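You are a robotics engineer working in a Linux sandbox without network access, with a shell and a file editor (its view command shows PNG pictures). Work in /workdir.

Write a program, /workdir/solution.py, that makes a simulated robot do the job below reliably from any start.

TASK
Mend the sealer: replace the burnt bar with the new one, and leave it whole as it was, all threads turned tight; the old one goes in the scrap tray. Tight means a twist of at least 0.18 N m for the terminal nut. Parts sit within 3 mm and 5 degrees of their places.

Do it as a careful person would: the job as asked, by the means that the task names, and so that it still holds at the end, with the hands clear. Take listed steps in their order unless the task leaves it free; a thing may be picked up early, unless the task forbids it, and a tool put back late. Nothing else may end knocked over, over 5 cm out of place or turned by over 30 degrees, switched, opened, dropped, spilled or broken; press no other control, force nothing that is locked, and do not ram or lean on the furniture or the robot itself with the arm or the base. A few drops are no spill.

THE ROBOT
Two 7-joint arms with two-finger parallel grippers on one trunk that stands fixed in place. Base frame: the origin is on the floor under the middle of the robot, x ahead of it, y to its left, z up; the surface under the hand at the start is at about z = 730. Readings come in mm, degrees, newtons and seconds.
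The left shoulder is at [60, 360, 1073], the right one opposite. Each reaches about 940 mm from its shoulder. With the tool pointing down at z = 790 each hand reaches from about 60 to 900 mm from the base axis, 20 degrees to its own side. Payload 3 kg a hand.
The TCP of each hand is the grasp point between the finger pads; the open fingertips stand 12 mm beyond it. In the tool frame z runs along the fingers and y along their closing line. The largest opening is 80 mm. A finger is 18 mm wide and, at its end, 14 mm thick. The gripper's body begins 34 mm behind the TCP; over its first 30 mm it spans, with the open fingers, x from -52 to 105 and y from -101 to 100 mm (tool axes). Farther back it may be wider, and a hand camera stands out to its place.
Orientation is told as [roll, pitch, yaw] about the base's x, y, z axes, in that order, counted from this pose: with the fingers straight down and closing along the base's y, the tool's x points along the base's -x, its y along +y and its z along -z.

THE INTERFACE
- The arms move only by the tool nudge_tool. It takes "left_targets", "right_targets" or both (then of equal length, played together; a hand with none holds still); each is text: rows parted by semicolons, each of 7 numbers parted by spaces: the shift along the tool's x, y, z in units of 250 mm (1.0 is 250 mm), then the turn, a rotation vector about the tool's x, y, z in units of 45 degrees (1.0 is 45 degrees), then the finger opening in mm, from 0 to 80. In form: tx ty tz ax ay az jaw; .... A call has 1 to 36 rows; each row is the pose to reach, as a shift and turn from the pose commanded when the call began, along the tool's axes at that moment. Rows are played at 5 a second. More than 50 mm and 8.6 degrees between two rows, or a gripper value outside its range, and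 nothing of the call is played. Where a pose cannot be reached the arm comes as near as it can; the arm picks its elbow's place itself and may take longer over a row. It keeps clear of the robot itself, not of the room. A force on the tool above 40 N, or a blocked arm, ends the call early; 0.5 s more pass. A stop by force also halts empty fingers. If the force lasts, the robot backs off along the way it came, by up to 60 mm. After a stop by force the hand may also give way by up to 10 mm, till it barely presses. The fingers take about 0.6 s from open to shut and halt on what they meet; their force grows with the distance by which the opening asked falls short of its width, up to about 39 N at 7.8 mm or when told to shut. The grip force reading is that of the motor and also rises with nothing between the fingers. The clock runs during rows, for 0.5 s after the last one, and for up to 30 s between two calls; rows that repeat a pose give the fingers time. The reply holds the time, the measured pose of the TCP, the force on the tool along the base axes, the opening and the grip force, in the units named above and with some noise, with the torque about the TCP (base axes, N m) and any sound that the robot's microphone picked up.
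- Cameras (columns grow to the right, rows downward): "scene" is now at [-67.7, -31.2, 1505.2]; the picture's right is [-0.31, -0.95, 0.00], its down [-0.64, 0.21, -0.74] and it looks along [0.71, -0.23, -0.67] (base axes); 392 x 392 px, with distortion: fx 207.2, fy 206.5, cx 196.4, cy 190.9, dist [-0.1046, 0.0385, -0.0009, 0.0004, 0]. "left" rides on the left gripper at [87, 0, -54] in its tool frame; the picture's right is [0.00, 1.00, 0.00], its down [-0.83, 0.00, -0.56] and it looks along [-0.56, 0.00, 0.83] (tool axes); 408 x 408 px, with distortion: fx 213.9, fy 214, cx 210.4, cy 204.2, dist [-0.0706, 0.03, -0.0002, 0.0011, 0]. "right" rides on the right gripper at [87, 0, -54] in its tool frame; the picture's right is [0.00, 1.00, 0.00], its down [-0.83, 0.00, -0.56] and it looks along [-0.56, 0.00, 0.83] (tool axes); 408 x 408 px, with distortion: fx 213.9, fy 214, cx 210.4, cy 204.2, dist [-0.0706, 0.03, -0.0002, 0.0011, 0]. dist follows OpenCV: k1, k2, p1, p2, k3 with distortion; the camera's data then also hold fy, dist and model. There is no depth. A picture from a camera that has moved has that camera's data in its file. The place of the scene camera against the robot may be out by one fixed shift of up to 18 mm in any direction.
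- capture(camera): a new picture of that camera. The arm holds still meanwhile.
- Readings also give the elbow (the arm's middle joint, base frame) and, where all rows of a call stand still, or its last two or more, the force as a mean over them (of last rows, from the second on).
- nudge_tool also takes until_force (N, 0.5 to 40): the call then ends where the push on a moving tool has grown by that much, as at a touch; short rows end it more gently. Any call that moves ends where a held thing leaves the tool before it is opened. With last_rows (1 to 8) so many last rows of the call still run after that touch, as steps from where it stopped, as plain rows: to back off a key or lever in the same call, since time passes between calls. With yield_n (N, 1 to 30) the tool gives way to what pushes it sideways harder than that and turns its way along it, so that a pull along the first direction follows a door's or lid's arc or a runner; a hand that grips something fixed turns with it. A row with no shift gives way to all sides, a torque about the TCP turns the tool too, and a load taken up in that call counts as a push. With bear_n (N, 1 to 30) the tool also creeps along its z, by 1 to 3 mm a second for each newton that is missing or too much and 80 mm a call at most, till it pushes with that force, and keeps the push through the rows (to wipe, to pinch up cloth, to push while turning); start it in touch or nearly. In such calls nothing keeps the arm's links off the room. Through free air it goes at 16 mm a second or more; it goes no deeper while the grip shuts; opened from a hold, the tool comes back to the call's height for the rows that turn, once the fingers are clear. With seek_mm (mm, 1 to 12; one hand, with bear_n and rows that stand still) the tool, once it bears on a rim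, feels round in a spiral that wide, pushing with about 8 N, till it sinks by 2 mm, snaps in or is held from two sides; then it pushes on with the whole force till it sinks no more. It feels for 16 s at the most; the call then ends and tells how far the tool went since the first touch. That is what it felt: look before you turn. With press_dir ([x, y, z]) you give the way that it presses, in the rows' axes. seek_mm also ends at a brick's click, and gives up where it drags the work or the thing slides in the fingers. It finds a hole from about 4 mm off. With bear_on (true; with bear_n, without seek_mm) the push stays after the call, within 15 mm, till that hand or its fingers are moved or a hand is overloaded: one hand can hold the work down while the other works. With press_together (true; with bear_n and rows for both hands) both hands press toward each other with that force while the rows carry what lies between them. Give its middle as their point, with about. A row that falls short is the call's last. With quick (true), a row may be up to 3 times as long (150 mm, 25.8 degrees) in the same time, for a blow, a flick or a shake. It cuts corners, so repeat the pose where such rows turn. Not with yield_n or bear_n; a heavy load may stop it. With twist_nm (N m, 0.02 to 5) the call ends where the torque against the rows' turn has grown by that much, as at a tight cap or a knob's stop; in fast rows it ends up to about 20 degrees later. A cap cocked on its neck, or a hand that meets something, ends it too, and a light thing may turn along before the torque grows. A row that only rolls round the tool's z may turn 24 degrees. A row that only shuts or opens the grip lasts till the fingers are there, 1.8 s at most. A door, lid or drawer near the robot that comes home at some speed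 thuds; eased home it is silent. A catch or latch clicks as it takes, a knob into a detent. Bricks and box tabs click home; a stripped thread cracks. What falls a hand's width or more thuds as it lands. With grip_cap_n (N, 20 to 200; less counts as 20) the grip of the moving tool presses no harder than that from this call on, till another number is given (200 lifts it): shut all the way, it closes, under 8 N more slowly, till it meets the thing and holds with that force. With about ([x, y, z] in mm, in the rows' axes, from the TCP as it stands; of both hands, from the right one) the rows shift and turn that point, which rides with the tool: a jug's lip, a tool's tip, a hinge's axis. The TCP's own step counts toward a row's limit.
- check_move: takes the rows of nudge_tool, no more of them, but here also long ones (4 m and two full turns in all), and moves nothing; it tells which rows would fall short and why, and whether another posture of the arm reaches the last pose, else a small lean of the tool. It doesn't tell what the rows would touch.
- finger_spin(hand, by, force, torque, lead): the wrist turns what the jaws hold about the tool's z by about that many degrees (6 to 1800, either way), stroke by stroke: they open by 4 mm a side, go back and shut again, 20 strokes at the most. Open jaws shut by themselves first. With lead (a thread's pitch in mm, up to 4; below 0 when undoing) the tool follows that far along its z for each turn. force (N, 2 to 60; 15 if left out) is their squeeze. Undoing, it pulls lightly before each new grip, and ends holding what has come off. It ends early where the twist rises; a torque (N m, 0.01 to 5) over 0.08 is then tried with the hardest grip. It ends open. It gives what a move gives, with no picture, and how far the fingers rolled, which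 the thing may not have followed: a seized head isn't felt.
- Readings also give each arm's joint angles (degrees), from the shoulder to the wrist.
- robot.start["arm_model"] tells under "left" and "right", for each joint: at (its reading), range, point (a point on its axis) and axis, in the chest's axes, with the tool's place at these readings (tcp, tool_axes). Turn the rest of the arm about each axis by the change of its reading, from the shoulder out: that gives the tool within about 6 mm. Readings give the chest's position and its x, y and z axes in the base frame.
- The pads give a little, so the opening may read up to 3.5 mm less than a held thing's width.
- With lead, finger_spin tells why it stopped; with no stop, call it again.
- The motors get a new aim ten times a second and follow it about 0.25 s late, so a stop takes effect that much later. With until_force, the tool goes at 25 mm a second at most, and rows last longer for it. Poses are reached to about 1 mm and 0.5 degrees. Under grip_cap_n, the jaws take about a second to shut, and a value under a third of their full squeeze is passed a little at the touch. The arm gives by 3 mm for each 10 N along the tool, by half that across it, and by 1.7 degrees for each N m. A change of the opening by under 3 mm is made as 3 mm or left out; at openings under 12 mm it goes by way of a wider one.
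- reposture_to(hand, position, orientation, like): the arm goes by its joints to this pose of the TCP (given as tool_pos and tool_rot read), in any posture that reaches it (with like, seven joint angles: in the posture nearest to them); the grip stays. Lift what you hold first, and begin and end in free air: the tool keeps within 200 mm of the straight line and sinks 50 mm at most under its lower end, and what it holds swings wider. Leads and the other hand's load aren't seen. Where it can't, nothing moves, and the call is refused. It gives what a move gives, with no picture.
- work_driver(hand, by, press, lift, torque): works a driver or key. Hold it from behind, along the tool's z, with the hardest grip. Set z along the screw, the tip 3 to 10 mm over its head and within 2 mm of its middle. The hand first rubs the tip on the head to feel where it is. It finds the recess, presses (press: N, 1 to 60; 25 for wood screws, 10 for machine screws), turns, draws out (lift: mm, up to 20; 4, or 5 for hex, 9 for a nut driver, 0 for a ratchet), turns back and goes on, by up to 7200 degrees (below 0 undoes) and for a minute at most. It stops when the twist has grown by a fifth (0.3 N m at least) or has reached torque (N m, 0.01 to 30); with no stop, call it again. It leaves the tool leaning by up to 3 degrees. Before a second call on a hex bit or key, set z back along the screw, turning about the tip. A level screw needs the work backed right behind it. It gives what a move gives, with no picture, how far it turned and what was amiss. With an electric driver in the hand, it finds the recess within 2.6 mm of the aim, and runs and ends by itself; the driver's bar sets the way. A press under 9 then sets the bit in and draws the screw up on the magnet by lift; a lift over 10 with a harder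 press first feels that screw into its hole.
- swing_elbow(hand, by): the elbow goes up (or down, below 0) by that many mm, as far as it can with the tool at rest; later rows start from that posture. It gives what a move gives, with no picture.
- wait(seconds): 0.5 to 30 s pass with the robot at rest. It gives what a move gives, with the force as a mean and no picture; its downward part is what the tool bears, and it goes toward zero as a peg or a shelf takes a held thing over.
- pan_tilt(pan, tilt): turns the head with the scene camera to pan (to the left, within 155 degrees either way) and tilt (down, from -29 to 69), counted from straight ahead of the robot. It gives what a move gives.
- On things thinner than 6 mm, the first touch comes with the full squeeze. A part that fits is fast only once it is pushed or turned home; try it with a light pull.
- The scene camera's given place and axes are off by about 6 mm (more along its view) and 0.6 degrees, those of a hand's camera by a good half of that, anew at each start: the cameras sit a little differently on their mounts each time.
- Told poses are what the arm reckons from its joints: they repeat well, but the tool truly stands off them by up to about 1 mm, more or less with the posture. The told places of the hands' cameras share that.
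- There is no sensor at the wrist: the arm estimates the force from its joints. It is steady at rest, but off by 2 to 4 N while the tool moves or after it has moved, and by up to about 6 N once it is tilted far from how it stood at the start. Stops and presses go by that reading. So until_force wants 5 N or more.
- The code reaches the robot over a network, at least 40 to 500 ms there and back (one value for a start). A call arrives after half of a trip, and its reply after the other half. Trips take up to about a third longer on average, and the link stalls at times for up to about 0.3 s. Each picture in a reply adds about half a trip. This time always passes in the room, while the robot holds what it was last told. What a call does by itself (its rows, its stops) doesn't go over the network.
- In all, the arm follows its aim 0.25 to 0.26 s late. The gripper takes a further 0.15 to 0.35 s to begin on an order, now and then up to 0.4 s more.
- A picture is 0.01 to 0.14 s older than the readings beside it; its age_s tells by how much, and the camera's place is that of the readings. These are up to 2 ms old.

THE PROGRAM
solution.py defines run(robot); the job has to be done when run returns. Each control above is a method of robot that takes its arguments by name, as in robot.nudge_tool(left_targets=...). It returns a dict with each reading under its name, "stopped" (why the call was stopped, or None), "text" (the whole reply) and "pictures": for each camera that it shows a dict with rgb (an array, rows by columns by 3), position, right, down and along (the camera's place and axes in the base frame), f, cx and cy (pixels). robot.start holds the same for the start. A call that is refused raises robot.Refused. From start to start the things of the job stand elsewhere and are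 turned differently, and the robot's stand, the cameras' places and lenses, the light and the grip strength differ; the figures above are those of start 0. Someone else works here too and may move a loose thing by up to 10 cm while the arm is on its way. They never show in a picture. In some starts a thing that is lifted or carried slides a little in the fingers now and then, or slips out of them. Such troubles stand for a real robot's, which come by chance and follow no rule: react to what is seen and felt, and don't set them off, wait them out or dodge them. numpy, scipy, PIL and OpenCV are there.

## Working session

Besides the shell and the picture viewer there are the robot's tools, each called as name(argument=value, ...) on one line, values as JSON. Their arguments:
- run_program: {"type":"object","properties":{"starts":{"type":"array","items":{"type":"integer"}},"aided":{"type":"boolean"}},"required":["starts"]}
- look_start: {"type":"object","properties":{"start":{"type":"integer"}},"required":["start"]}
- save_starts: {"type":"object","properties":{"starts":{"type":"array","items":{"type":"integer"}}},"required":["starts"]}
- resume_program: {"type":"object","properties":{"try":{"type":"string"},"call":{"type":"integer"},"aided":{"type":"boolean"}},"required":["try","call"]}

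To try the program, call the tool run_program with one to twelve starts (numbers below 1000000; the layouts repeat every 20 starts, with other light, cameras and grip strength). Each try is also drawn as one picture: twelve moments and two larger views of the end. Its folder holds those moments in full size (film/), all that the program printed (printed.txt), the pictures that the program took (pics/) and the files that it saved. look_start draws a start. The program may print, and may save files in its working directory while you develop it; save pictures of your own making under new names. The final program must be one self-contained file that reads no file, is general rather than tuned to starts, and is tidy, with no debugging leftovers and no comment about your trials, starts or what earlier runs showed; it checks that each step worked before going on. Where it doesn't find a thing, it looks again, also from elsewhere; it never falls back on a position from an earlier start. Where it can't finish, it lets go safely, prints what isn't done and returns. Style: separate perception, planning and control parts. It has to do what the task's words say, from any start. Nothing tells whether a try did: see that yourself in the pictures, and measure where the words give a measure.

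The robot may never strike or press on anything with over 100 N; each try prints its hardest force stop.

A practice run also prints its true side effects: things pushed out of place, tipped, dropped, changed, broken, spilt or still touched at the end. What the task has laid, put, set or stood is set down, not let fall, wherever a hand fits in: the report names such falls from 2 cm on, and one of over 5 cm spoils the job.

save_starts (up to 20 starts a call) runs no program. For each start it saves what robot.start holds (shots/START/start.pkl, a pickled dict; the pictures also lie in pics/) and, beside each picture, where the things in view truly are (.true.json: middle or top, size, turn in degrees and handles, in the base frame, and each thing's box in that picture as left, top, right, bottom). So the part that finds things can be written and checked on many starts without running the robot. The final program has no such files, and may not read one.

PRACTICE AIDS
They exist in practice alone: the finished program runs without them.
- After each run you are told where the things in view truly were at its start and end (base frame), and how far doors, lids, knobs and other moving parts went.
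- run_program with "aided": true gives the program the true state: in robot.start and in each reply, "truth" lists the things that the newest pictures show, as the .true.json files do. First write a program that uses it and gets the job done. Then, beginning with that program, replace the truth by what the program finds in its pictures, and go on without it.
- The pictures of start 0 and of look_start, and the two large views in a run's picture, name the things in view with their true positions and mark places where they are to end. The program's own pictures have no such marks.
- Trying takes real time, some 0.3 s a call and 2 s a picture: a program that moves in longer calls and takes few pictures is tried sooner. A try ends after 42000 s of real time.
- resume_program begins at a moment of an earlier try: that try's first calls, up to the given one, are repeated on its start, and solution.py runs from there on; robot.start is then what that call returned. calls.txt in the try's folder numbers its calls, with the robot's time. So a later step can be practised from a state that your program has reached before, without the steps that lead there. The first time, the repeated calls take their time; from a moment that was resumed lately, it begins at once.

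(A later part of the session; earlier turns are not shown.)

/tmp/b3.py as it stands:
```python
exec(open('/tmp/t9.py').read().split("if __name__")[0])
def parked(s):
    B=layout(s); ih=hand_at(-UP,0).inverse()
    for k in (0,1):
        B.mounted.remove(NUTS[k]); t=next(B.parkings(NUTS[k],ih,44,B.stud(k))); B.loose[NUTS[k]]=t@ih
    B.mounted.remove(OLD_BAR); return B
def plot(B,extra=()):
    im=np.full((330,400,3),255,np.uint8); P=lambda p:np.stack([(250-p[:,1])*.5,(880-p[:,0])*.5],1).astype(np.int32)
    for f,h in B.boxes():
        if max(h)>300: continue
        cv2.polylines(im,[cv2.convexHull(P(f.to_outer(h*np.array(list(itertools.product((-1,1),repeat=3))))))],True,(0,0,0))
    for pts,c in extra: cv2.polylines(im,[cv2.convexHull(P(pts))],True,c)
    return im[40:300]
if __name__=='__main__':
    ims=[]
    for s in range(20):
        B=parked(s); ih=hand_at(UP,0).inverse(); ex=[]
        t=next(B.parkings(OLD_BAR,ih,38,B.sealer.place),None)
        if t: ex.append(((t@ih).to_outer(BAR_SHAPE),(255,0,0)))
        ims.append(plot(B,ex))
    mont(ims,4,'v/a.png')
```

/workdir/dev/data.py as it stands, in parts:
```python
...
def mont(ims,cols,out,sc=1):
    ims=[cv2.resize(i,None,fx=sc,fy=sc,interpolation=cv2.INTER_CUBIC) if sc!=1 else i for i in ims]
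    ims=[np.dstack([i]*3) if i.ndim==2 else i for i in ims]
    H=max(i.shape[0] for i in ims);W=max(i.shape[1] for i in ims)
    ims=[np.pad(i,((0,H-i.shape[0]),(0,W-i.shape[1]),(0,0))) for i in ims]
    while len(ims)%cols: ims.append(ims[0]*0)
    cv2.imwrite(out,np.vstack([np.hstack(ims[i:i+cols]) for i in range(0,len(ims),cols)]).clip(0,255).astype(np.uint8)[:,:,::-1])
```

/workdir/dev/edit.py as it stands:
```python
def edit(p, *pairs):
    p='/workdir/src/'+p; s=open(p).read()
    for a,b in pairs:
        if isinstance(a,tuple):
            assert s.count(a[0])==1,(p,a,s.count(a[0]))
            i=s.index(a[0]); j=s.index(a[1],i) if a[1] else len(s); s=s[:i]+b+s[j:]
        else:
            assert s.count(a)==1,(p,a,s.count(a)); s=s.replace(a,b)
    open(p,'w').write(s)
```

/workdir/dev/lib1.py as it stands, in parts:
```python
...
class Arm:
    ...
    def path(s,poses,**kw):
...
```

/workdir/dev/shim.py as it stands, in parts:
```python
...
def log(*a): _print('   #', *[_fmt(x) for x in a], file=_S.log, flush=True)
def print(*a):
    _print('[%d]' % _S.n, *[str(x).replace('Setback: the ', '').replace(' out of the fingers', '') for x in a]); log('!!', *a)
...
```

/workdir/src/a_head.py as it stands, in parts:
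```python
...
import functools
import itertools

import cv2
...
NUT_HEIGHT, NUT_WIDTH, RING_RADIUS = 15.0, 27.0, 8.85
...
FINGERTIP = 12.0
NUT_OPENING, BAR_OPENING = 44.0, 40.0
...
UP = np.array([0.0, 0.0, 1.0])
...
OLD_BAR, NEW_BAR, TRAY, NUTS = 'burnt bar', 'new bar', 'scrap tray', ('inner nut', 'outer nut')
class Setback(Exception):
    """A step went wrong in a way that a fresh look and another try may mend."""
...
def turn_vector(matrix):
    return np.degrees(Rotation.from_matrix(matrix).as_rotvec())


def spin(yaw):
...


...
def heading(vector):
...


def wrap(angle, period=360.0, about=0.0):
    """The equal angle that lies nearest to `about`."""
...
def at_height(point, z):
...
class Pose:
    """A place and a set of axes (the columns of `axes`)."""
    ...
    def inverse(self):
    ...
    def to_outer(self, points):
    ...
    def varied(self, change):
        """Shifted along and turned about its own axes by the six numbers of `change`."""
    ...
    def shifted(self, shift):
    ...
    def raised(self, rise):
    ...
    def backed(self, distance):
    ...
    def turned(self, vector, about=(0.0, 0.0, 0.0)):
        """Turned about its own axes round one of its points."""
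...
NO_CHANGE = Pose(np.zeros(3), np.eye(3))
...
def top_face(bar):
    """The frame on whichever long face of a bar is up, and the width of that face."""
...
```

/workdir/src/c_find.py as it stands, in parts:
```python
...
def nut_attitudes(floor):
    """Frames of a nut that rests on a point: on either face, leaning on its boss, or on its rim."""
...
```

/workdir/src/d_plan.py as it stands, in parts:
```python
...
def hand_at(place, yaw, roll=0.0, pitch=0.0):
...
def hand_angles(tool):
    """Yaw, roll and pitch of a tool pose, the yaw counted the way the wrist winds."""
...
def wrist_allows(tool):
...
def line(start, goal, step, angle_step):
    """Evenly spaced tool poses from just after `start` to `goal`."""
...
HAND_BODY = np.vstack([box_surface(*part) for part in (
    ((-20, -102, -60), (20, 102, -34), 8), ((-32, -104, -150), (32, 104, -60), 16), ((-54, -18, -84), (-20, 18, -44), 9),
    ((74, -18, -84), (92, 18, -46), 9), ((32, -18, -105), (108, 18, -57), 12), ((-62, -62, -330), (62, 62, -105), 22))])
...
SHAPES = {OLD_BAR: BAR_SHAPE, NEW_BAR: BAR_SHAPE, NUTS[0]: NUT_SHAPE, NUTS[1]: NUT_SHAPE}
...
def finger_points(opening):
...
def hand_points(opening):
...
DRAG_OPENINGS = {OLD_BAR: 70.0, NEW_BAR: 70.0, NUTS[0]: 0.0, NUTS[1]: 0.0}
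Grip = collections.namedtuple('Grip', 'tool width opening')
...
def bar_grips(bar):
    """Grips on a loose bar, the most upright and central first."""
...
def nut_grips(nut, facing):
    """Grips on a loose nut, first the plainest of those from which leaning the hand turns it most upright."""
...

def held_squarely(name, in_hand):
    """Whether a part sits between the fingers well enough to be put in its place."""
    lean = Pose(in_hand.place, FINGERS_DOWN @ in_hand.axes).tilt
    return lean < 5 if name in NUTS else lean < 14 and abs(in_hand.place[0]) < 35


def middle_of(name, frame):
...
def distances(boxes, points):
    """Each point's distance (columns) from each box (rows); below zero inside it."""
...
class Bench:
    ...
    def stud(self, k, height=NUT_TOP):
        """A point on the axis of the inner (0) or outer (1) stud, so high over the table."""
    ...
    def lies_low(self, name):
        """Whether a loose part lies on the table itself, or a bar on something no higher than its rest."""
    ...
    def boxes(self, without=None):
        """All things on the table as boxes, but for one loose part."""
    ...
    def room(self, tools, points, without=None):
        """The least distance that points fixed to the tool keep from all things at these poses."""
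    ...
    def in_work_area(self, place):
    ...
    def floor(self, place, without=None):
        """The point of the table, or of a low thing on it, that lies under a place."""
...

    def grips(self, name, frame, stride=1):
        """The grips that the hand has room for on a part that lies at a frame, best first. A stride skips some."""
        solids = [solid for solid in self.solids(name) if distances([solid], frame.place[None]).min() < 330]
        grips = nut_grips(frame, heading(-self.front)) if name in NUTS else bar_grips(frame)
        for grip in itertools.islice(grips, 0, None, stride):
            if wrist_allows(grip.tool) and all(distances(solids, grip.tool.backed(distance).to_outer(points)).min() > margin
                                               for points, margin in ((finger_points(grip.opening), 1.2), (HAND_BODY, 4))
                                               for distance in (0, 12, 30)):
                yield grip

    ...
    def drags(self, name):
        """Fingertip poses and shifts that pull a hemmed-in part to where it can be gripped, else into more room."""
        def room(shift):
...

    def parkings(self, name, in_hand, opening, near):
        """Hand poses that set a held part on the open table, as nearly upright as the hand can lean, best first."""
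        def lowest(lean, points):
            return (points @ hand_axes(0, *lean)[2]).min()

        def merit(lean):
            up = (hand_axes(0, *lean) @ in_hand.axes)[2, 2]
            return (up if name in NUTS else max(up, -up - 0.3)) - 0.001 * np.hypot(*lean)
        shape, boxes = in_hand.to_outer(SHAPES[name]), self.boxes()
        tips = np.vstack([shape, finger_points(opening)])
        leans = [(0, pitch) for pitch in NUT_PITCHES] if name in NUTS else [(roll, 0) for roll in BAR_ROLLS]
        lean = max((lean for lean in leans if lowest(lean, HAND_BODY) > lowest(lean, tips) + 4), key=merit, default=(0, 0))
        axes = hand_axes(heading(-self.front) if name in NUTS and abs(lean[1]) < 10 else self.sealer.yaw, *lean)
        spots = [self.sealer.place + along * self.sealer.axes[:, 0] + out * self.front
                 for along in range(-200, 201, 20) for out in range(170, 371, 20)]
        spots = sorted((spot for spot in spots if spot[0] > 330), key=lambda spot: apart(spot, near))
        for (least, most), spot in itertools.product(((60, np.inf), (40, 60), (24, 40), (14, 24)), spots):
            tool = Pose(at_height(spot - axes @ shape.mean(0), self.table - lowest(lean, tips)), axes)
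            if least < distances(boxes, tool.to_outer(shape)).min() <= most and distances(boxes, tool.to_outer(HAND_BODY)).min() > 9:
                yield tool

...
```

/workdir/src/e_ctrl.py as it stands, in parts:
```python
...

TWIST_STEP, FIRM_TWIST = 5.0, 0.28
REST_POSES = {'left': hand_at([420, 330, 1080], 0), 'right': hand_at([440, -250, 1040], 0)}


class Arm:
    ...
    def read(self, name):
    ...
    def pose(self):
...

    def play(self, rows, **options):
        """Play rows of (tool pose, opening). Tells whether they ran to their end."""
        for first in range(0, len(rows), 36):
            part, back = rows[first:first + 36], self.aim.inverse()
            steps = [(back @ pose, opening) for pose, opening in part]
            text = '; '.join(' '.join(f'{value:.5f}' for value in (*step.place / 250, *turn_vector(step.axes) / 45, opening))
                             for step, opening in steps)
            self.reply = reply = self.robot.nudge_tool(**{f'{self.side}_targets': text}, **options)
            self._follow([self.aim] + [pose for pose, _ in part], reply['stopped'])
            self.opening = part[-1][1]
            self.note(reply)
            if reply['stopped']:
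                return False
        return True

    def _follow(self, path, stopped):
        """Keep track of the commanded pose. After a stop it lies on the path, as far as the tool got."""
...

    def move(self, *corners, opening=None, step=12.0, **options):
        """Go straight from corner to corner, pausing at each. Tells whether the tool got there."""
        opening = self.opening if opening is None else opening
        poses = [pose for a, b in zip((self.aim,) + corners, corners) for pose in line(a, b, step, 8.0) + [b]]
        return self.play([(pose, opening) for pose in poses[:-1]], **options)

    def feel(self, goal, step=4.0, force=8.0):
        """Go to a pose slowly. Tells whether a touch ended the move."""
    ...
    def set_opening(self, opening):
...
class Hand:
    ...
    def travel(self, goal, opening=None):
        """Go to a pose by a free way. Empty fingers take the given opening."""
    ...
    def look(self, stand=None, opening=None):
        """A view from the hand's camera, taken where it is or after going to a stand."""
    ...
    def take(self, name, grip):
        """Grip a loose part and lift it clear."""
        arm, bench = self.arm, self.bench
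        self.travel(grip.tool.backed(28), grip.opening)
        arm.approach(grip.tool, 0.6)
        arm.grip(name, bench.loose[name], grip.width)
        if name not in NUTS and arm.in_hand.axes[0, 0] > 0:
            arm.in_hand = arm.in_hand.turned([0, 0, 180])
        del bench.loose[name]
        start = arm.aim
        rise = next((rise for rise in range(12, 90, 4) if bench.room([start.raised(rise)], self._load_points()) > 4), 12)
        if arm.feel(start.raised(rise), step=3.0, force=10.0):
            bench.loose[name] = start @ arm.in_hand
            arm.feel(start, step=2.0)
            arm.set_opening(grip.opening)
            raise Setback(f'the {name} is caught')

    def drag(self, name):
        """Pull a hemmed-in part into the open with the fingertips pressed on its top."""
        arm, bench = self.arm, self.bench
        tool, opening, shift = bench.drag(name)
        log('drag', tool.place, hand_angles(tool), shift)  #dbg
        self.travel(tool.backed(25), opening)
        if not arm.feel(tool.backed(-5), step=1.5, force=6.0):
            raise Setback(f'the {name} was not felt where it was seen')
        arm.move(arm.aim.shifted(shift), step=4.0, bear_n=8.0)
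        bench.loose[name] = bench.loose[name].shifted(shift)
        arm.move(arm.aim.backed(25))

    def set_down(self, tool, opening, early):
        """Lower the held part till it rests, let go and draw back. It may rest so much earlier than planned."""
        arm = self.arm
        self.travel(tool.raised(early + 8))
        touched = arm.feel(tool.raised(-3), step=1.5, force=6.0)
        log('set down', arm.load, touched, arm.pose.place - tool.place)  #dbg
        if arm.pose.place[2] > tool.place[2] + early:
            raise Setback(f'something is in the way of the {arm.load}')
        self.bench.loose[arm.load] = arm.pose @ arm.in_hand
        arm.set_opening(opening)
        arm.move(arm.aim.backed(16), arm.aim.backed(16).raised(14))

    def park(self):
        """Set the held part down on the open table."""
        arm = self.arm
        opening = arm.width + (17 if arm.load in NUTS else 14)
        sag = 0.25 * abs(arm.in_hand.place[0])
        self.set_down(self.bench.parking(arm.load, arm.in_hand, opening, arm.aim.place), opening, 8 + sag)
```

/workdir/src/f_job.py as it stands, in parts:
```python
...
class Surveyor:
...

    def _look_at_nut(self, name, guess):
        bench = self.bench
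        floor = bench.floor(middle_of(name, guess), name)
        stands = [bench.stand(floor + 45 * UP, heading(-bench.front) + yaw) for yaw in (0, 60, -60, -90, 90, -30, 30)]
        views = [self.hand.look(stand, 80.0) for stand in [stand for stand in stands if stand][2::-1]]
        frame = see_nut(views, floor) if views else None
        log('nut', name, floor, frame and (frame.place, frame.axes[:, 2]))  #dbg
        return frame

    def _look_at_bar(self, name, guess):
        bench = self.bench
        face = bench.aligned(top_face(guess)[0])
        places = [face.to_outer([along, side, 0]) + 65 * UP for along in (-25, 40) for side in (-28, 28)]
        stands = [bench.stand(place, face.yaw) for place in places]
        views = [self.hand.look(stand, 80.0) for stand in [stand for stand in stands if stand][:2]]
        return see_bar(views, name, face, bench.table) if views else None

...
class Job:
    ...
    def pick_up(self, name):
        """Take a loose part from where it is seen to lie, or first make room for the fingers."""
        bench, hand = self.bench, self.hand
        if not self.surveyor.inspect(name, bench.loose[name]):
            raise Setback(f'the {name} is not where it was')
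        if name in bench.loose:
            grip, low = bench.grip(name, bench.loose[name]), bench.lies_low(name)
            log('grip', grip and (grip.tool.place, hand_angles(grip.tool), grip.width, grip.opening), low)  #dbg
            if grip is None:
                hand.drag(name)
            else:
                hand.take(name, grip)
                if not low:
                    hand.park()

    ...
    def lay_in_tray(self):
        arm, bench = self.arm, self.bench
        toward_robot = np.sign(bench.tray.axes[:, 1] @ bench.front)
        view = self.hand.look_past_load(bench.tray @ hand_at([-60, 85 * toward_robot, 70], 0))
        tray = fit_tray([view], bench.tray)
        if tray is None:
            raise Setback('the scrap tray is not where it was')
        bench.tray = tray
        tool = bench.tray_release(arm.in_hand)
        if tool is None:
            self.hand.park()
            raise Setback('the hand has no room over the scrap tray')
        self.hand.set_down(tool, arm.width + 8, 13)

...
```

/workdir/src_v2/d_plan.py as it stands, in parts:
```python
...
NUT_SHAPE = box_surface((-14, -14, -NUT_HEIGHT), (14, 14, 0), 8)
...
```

View /workdir/v/a.png

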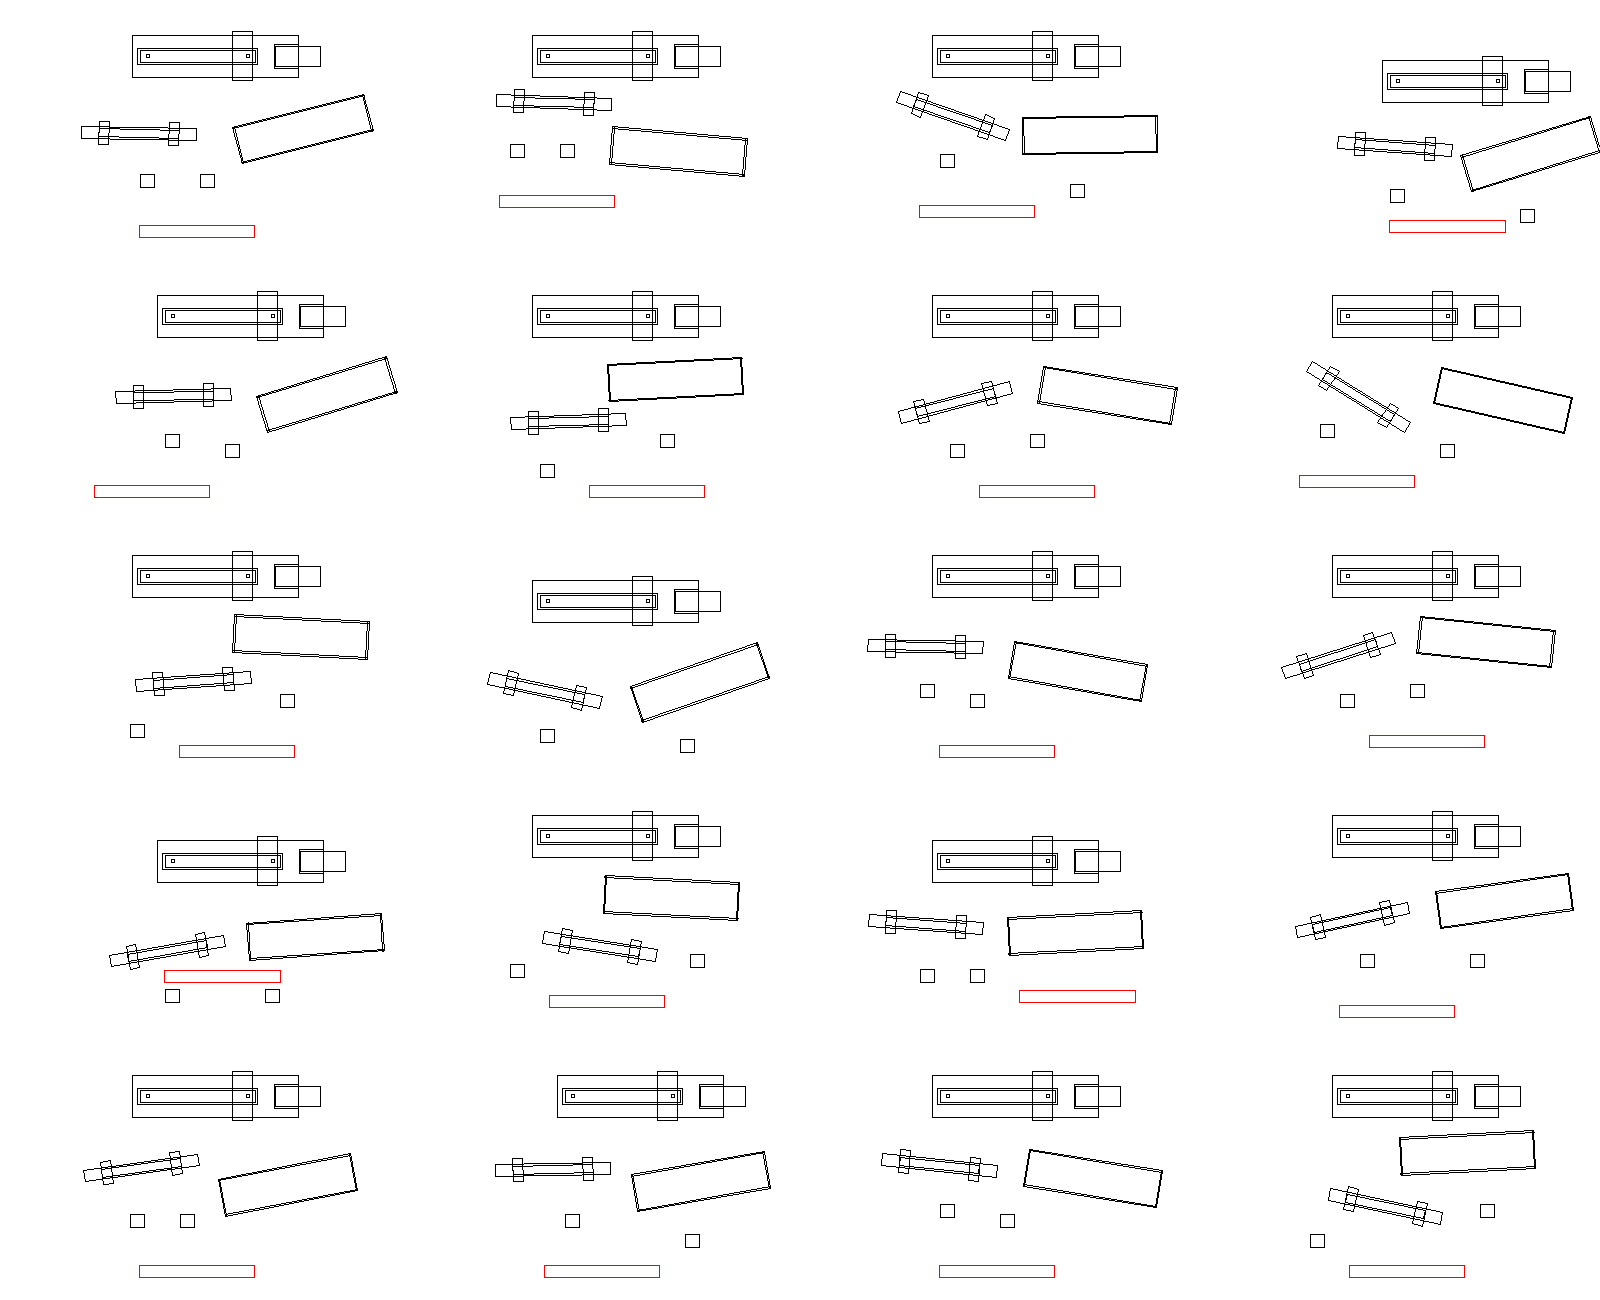

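```bash
cd /workdir; python3 - <<'E'
import sys; sys.path.insert(0,'dev')
from edit import edit
edit('d_plan.py',("((60, np.inf), (40, 60), (24, 40), (14, 24))","((45, np.inf), (28, 45), (14, 28))"),("if spot[0] > 330), key","if spot[0] > 310), key"))
E
cat > /tmp/b4.py <<'E'
exec(open('/tmp/b3.py').read().split("if __name__")[0])
import sys
rng=np.random.default_rng(int(sys.argv[2])); kind=sys.argv[1]; cnt=collections.Counter(); ims=[]; T=[]
for s in range(20):
  for rep in range(4):
    B=parked(s)
    if kind=='bar':
        name=(OLD_BAR,NEW_BAR)[rep%2]; src=B.tray if name==OLD_BAR else B.rest
        B.loose.pop(name,None)
    else:
        name=NUTS[rep%2]; src=B.loose.pop(name)
    for _ in range(300):
        t=rng.random()
        if kind=='bar':
            p=t*B.sealer.place+(1-t)*src.place+rng.normal(0,18,3); yaw=90+(1-t)*wrap(src.yaw-90,180)+rng.normal(0,6)
            f=Pose(at_height(p,740),spin(yaw))
            if rng.random()<.25: f=f.raised(7).turned([90,0,0],(0,0,-5))
        else:
            p=t*B.stud(rep%2)+(1-t)*src.place+rng.normal(0,25,3); fl=B.floor(p)
            att=list(nut_attitudes(fl)); f=att[rng.choice([0,0,1,rng.integers(2,len(att))])]
            if distances(B.boxes(),f.raised(.6).to_outer(NUT_SHAPE)).min()<0: continue
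        if distances(B.boxes(),f.raised(.6).to_outer(SHAPES[name])).min()>0 and B.in_work_area(f.place): break
    else: continue
    B.loose[name]=f; ex=[(f.to_outer(SHAPES[name]),(255,0,0))]; res='none'; t0=time.time()
    for k in range(4):
        g=next(B.grips(name,B.loose[name]),None)
        if g: res=f'{k} drags'; break
        d=next(B.drags(name),None)
        if d is None: break
        B.loose[name]=B.loose[name].shifted(d[1]); ex.append((B.loose[name].to_outer(SHAPES[name]),(0,160,0)))
    T.append(time.time()-t0); cnt[res]+=1
    if res not in('0 drags',) and (res!='1 drags' or len(ims)<8): ims.append(cv2.putText(plot(B,ex).copy(),f'{s} {res}',(5,20),0,.6,(0,0,255)))
print(kind,cnt,max(T)); 
if ims: mont(ims[:16],4,f'v/{kind}.png')
E
(python3 /tmp/b4.py bar 1 & python3 /tmp/b4.py nut 1; wait)
```

```text
Traceback (most recent call last):
Traceback (most recent call last):
  File "/tmp/b4.py", line 1, in <module>
    exec(open('/tmp/b3.py').read().split("if __name__")[0])
    ~~~~^^^^^^^^^^^^^^^^^^^^^^^^^^^^^^^^^^^^^^^^^^^^^^^^^^^
  File "<string>", line 1
    exec(open('/tmp/t9.py').read().split("
                                         ^
SyntaxError: unterminated string literal (detected at line 1)
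  File "/tmp/b4.py", line 1, in <module>
    exec(open('/tmp/b3.py').read().split("if __name__")[0])
    ~~~~^^^^^^^^^^^^^^^^^^^^^^^^^^^^^^^^^^^^^^^^^^^^^^^^^^^
  File "<string>", line 1
    exec(open('/tmp/t9.py').read().split("
                                         ^
SyntaxError: unterminated string literal (detected at line 1)
```

```bash
cd /workdir; (sed -n '1,/^if __name__/p' /tmp/t9.py | head -n -1; sed -n '2,/^if __name__/p' /tmp/b3.py | head -n -1) > dev/lay.py; sed -i "1s|.*|exec(open('/workdir/dev/lay.py').read())|" /tmp/b4.py; export OMP_NUM_THREADS=1; (python3 /tmp/b4.py bar 1 & python3 /tmp/b4.py nut 1; wait)
```

```text
nut Counter({'0 drags': 74, '1 drags': 4, 'none': 1, '2 drags': 1}) 32.93838334083557
bar Counter({'0 drags': 35, '1 drags': 25, 'none': 13, '2 drags': 6, '3 drags': 1}) 33.636821031570435
```

View /workdir/v/bar.png

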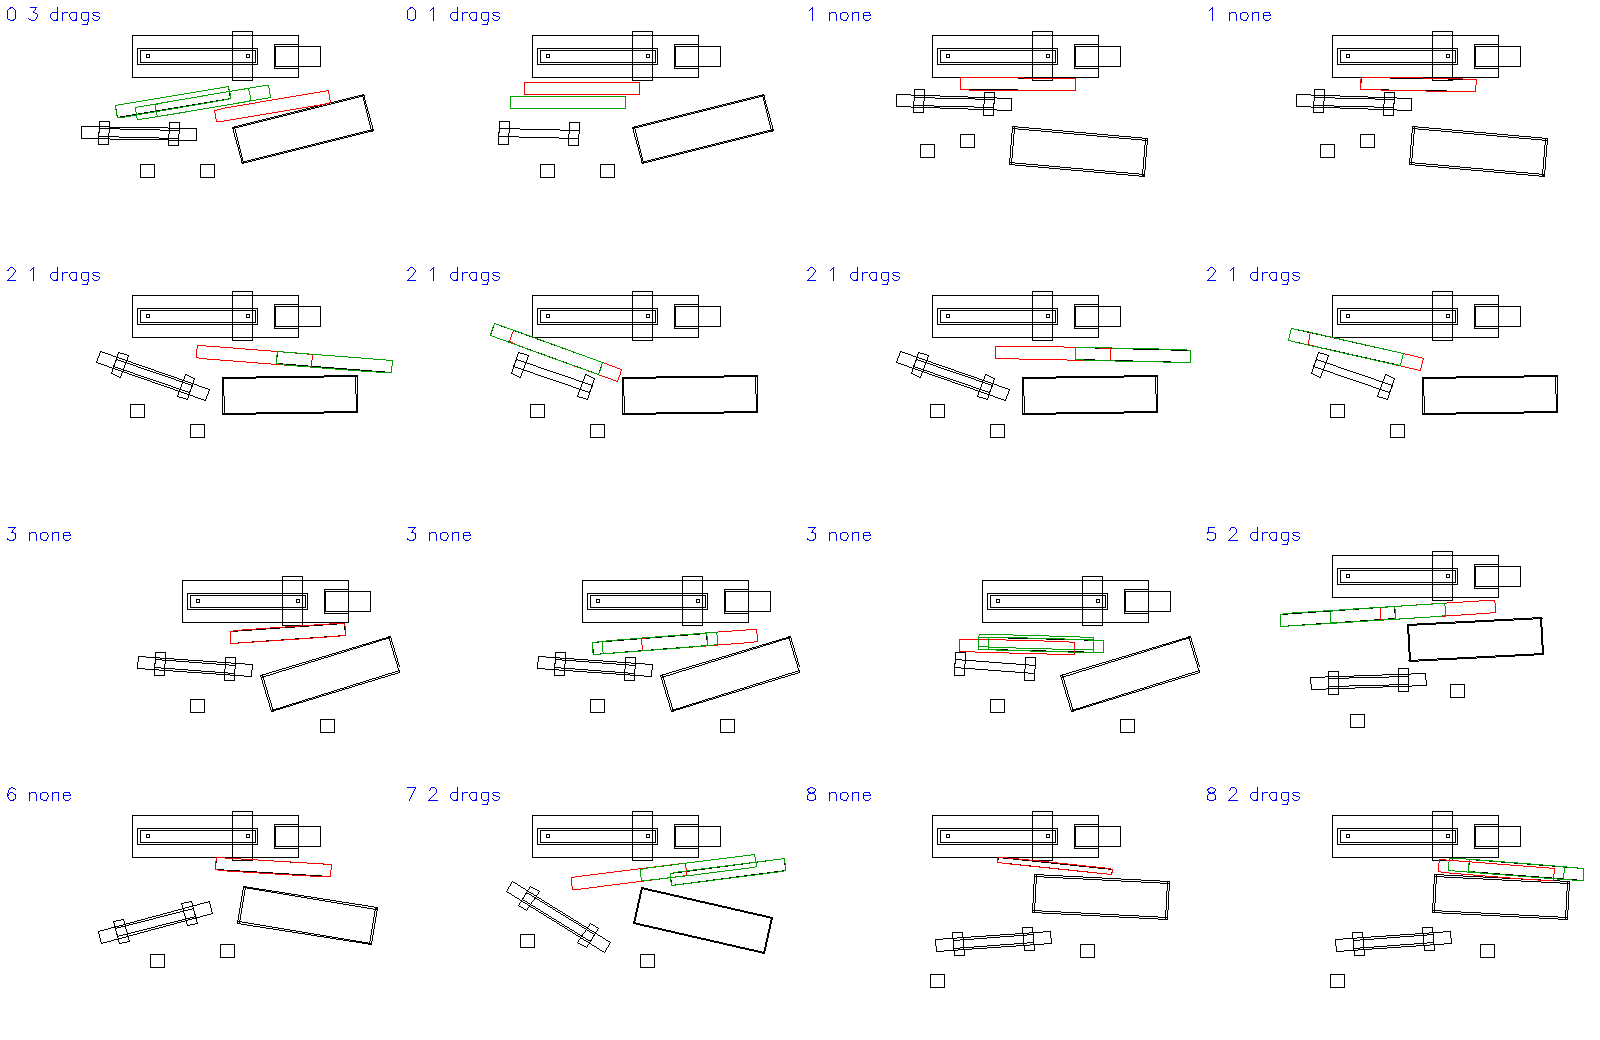

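```bash
cd /workdir; python3 - <<'E'
import sys; sys.path.insert(0,'dev')
from edit import edit
edit('d_plan.py',
(("    def grips(self","    def parkings(self"),'''    def _near(self, solids, place):
        return [solid for solid in solids if distances([solid], place[None]).min() < 330]

    def grips(self, name, frame, grips=None):
        """The grips that the hand has room for on a part that lies at a frame, best first."""
        solids = self._near(self.solids(name), frame.place)
        for grip in grips or (nut_grips(frame, heading(-self.front)) if name in NUTS else bar_grips(frame)):
            if wrist_allows(grip.tool) and all(distances(solids, grip.tool.backed(distance).to_outer(points)).min() > margin
                                               for points, margin in ((finger_points(grip.opening), 1.2), (HAND_BODY, 4))
                                               for distance in (0, 12, 30)):
                yield grip

    def way_out(self, name):
        """The moves by which a hemmed-in part can slide over the table till a plain grip has room. May be empty."""
        def move(cell):
            turned = spin(2 * cell[2])
            return Pose(middle - turned @ middle + self.sealer.axes @ (10 * cell[0], 4 * cell[1], 0), turned)
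        frame = self.loose[name]
        boxes, shape, middle = self.boxes(name), frame.to_outer(SHAPES[name]), middle_of(name, frame)
        least = np.minimum(distances(boxes, shape).min(1), 0) - 1
        plain = plain_grips(name, frame)
        steps = [(1, 0, 0), (-1, 0, 0), (0, 1, 0), (0, -1, 0)] + ([] if name in NUTS else [(0, 0, 1), (0, 0, -1)])
        queue, known = [(0.0, [(0, 0, 0)])], {(0, 0, 0)}
        while queue and len(known) < 6000:
            cost, path = heapq.heappop(queue)
            here = move(path[-1])
            if any(self.grips(name, here @ frame, [grip._replace(tool=here @ grip.tool) for grip in plain])):
                return [move(cell) for cell in path[1:]]
            for cell in {tuple(np.add(path[-1], step)) for step in steps} - known:
                known.add(cell)
                gaps = distances(boxes, move(cell).to_outer(shape)).min(1)
                if (gaps > least).all() and self.in_work_area(move(cell).to_outer(middle)):
                    heapq.heappush(queue, (cost + 1 + abs(cell[2]) / 10 + 4 / (1 + max(gaps.min(), 0)), path + [cell]))
        return []

    def drags(self, name):
        """Poses with the fingertips on a hemmed-in part, each with as much of its way out as the hand can follow."""
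        def has_room(tool):
            return wrist_allows(tool) and distances(solids, tool.to_outer(points)).min() > 2.5
        frame, moves, solids, points = self.loose[name], self.way_out(name), self.solids(name), hand_points(DRAG_OPENINGS[name])
        drags = [(tool, list(itertools.takewhile(lambda move: has_room(move @ tool), moves)))
                 for tool in presses(name, frame) if has_room(tool) and has_room(tool.raised(25))]
        return sorted((drag for drag in drags if drag[1]), key=lambda drag: -len(drag[1]))

'''),
("def held_squarely(",'''def plain_grips(name, frame):
    """A few upright grips with room to spare: where one of them fits, a part is easy to take."""
    if name in NUTS:
        top = at_height(middle_of(name, frame), frame.to_outer(NUT_SHAPE)[:, 2].min() + NUT_HEIGHT)
        return [Grip(hand_at(top, yaw), NUT_WIDTH, NUT_OPENING + 10) for yaw in (0, 45, 90, 135)]
    face, width = top_face(frame)
    return [Grip(hand_at(face.to_outer([offset, 0, 2]), face.yaw), width, width + 22) for offset in (-60, -20, 20, 60)]


def presses(name, frame):
    """Upright poses with the fingertips on top of a part, the most central first."""
    if name in NUTS:
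        top = at_height(middle_of(name, frame), frame.to_outer(NUT_SHAPE)[:, 2].max())
        tops = [Pose(top, spin(yaw)) for yaw in range(-90, 90, 30)]
    else:
        tops = [top_face(frame)[0].varied([along, 0, 0, 0, 0, 0]) for along in (0, 45, -45)]
    return [hand_at(top.to_outer([0, aside, 0]) + FINGERTIP * UP, top.yaw + yaw)
            for aside in (0, 6, -6, 12, -12) for top in tops for yaw in (-90, 90)]


def held_squarely('''),
)
edit('a_head.py',("import itertools\n","import heapq\nimport itertools\n"))
edit('e_ctrl.py',
("    def move(self, *corners",'''    def reaches(self, goal):
        """Whether the arm can follow the straight way to a pose."""
        rows = [(pose, self.opening) for pose in line(self.aim, goal, 100, 30)]
        return 'fall short' not in self.robot.check_move(**self._targets(rows))['text']

    def move(self, *corners'''),
(("            part, back = rows[first","            self._follow([self.aim]"),'''            part = rows[first:first + 36]
            self.reply = reply = self.robot.nudge_tool(**self._targets(part), **options)
'''),
("    def play(self, rows",'''    def _targets(self, rows):
        steps = [(self.aim.inverse() @ pose, opening) for pose, opening in rows]
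        numbers = [(*step.place / 250, *turn_vector(step.axes) / 45, opening) for step, opening in steps]
        return {f'{self.side}_targets': '; '.join(' '.join(f'{value:.5f}' for value in row) for row in numbers)}

    def play(self, rows'''),
(("    def drag(self, name)",None),'''    def drag(self, name):
        """Pull a hemmed-in part toward the open with the fingertips pressed on its top."""
        arm, bench = self.arm, self.bench
        tool, moves = next((drag for drag in bench.drags(name) if arm.reaches(drag[0])), (None, None))
        if tool is None:
            raise Setback(f'the hand has no room at the {name}')
        log('drag', tool.place, hand_angles(tool), len(moves), (moves[-1] @ tool).place, moves[-1].yaw)  #dbg
        self.travel(tool.raised(25), DRAG_OPENINGS[name])
        if not arm.feel(tool.raised(-6), step=1.5, force=6.0):
            raise Setback(f'the {name} was not felt where it was seen')
        tool = arm.aim
        arm.play([(move @ tool, arm.opening) for move in [NO_CHANGE] * 3 + moves], bear_n=DRAG_PRESS)
        bench.loose[name] = moves[-1] @ bench.loose[name]
        arm.move(arm.aim.raised(25))

    def set_down(self, tool, opening, above):
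        """Lower the held part from so far above a pose till it rests, let go and draw back."""
        arm = self.arm
        self.travel(tool.raised(above))
        touched = arm.feel(tool.raised(-3), step=1.5, force=6.0)
        log('set down', arm.load, touched, arm.pose.place - tool.place)  #dbg
        self.bench.loose[arm.load] = arm.pose @ arm.in_hand
        arm.set_opening(opening)
        arm.move(arm.aim.backed(16), arm.aim.backed(16).raised(14))

    def park(self):
        """Set the held part down on the open table."""
        arm = self.arm
        opening = arm.width + (17 if arm.load in NUTS else 14)
        tool = next(filter(arm.reaches, self.bench.parkings(arm.load, arm.in_hand, opening, arm.aim.place)), None)
        if tool is None:
            raise Setback(f'there is no free place for the {arm.load}')
        self.set_down(tool, opening, 16 + 0.25 * abs(arm.in_hand.place[0]))
'''),
("TWIST_STEP, FIRM_TWIST = 5.0, 0.28\n","TWIST_STEP, FIRM_TWIST = 5.0, 0.28\nDRAG_PRESS = 8.0\n"),
("""        if name not in NUTS and arm.in_hand.axes[0, 0] > 0:
            arm.in_hand = arm.in_hand.turned([0, 0, 180])
""","""        if name not in NUTS and arm.in_hand.axes[0, 0] > 0:
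            arm.in_hand = arm.in_hand.turned([0, 0, 180])
"""),
)
edit('f_job.py',
("""            grip, low = bench.grip(name, bench.loose[name]), bench.lies_low(name)
""","""            grips, low = bench.grips(name, bench.loose[name]), bench.lies_low(name)
            grip = next((grip for grip in itertools.islice(grips, 60) if self.arm.reaches(grip.tool)), None)
"""),
("self.hand.set_down(tool, arm.width + 8, 13)","self.hand.set_down(tool, arm.width + 8, 24)"),
("""        views = [self.hand.look(stand, 80.0) for stand in [stand for stand in stands if stand][2::-1]]
""","""        views = self._looks(stands, 3)
"""),
("""        views = [self.hand.look(stand, 80.0) for stand in [stand for stand in stands if stand][:2]]
""","""        views = self._looks(stands, 2)
"""),
("    def _look_at_nut(self",'''    def _looks(self, stands, count):
        """Views from the first so many stands that can be reached, the first of them taken last."""
        stands = list(itertools.islice(filter(self.arm.reaches, filter(None, stands)), count))
        return [self.hand.look(stand, 80.0) for stand in stands[::-1]]

    def _look_at_nut(self'''),
)
s=open('/tmp/b4.py').read()
s=s.replace("d=next(B.drags(name),None)","d=next(iter(B.drags(name)),None)").replace("B.loose[name]=B.loose[name].shifted(d[1])","B.loose[name]=d[1][-1]@B.loose[name]")
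open('/tmp/b4.py','w').write(s)
E
export OMP_NUM_THREADS=1; (python3 /tmp/b4.py bar 1 & python3 /tmp/b4.py nut 1; wait)
```

```text
nut Counter({'0 drags': 74, '1 drags': 4, 'none': 2}) 2.183384656906128
Still running in the background as job /tmp/bash_jobs.1000/4282f4840095 (pid 5937).
```

```bash
cd /workdir; ls /tmp/bash_jobs.1000/4282f4840095; cat /tmp/bash_jobs.1000/4282f4840095/stdout; cat /tmp/bash_jobs.1000/4282f4840095/rc; ps aux | grep python | head; wc -l src/*; nproc
```

```text
pid
stderr
stdout
waiter
nut Counter({'0 drags': 74, '1 drags': 4, 'none': 2}) 2.183384656906128
agent     5964  0.0  0.0   4320  2664 ?        S    04:32   0:00 grep python
  163 src/a_head.py
  235 src/b_perc.py
  239 src/c_find.py
  369 src/d_plan.py
  238 src/e_ctrl.py
  473 src/f_job.py
 1717 total
2cat: /tmp/bash_jobs.1000/4282f4840095/rc: No such file or directory
```

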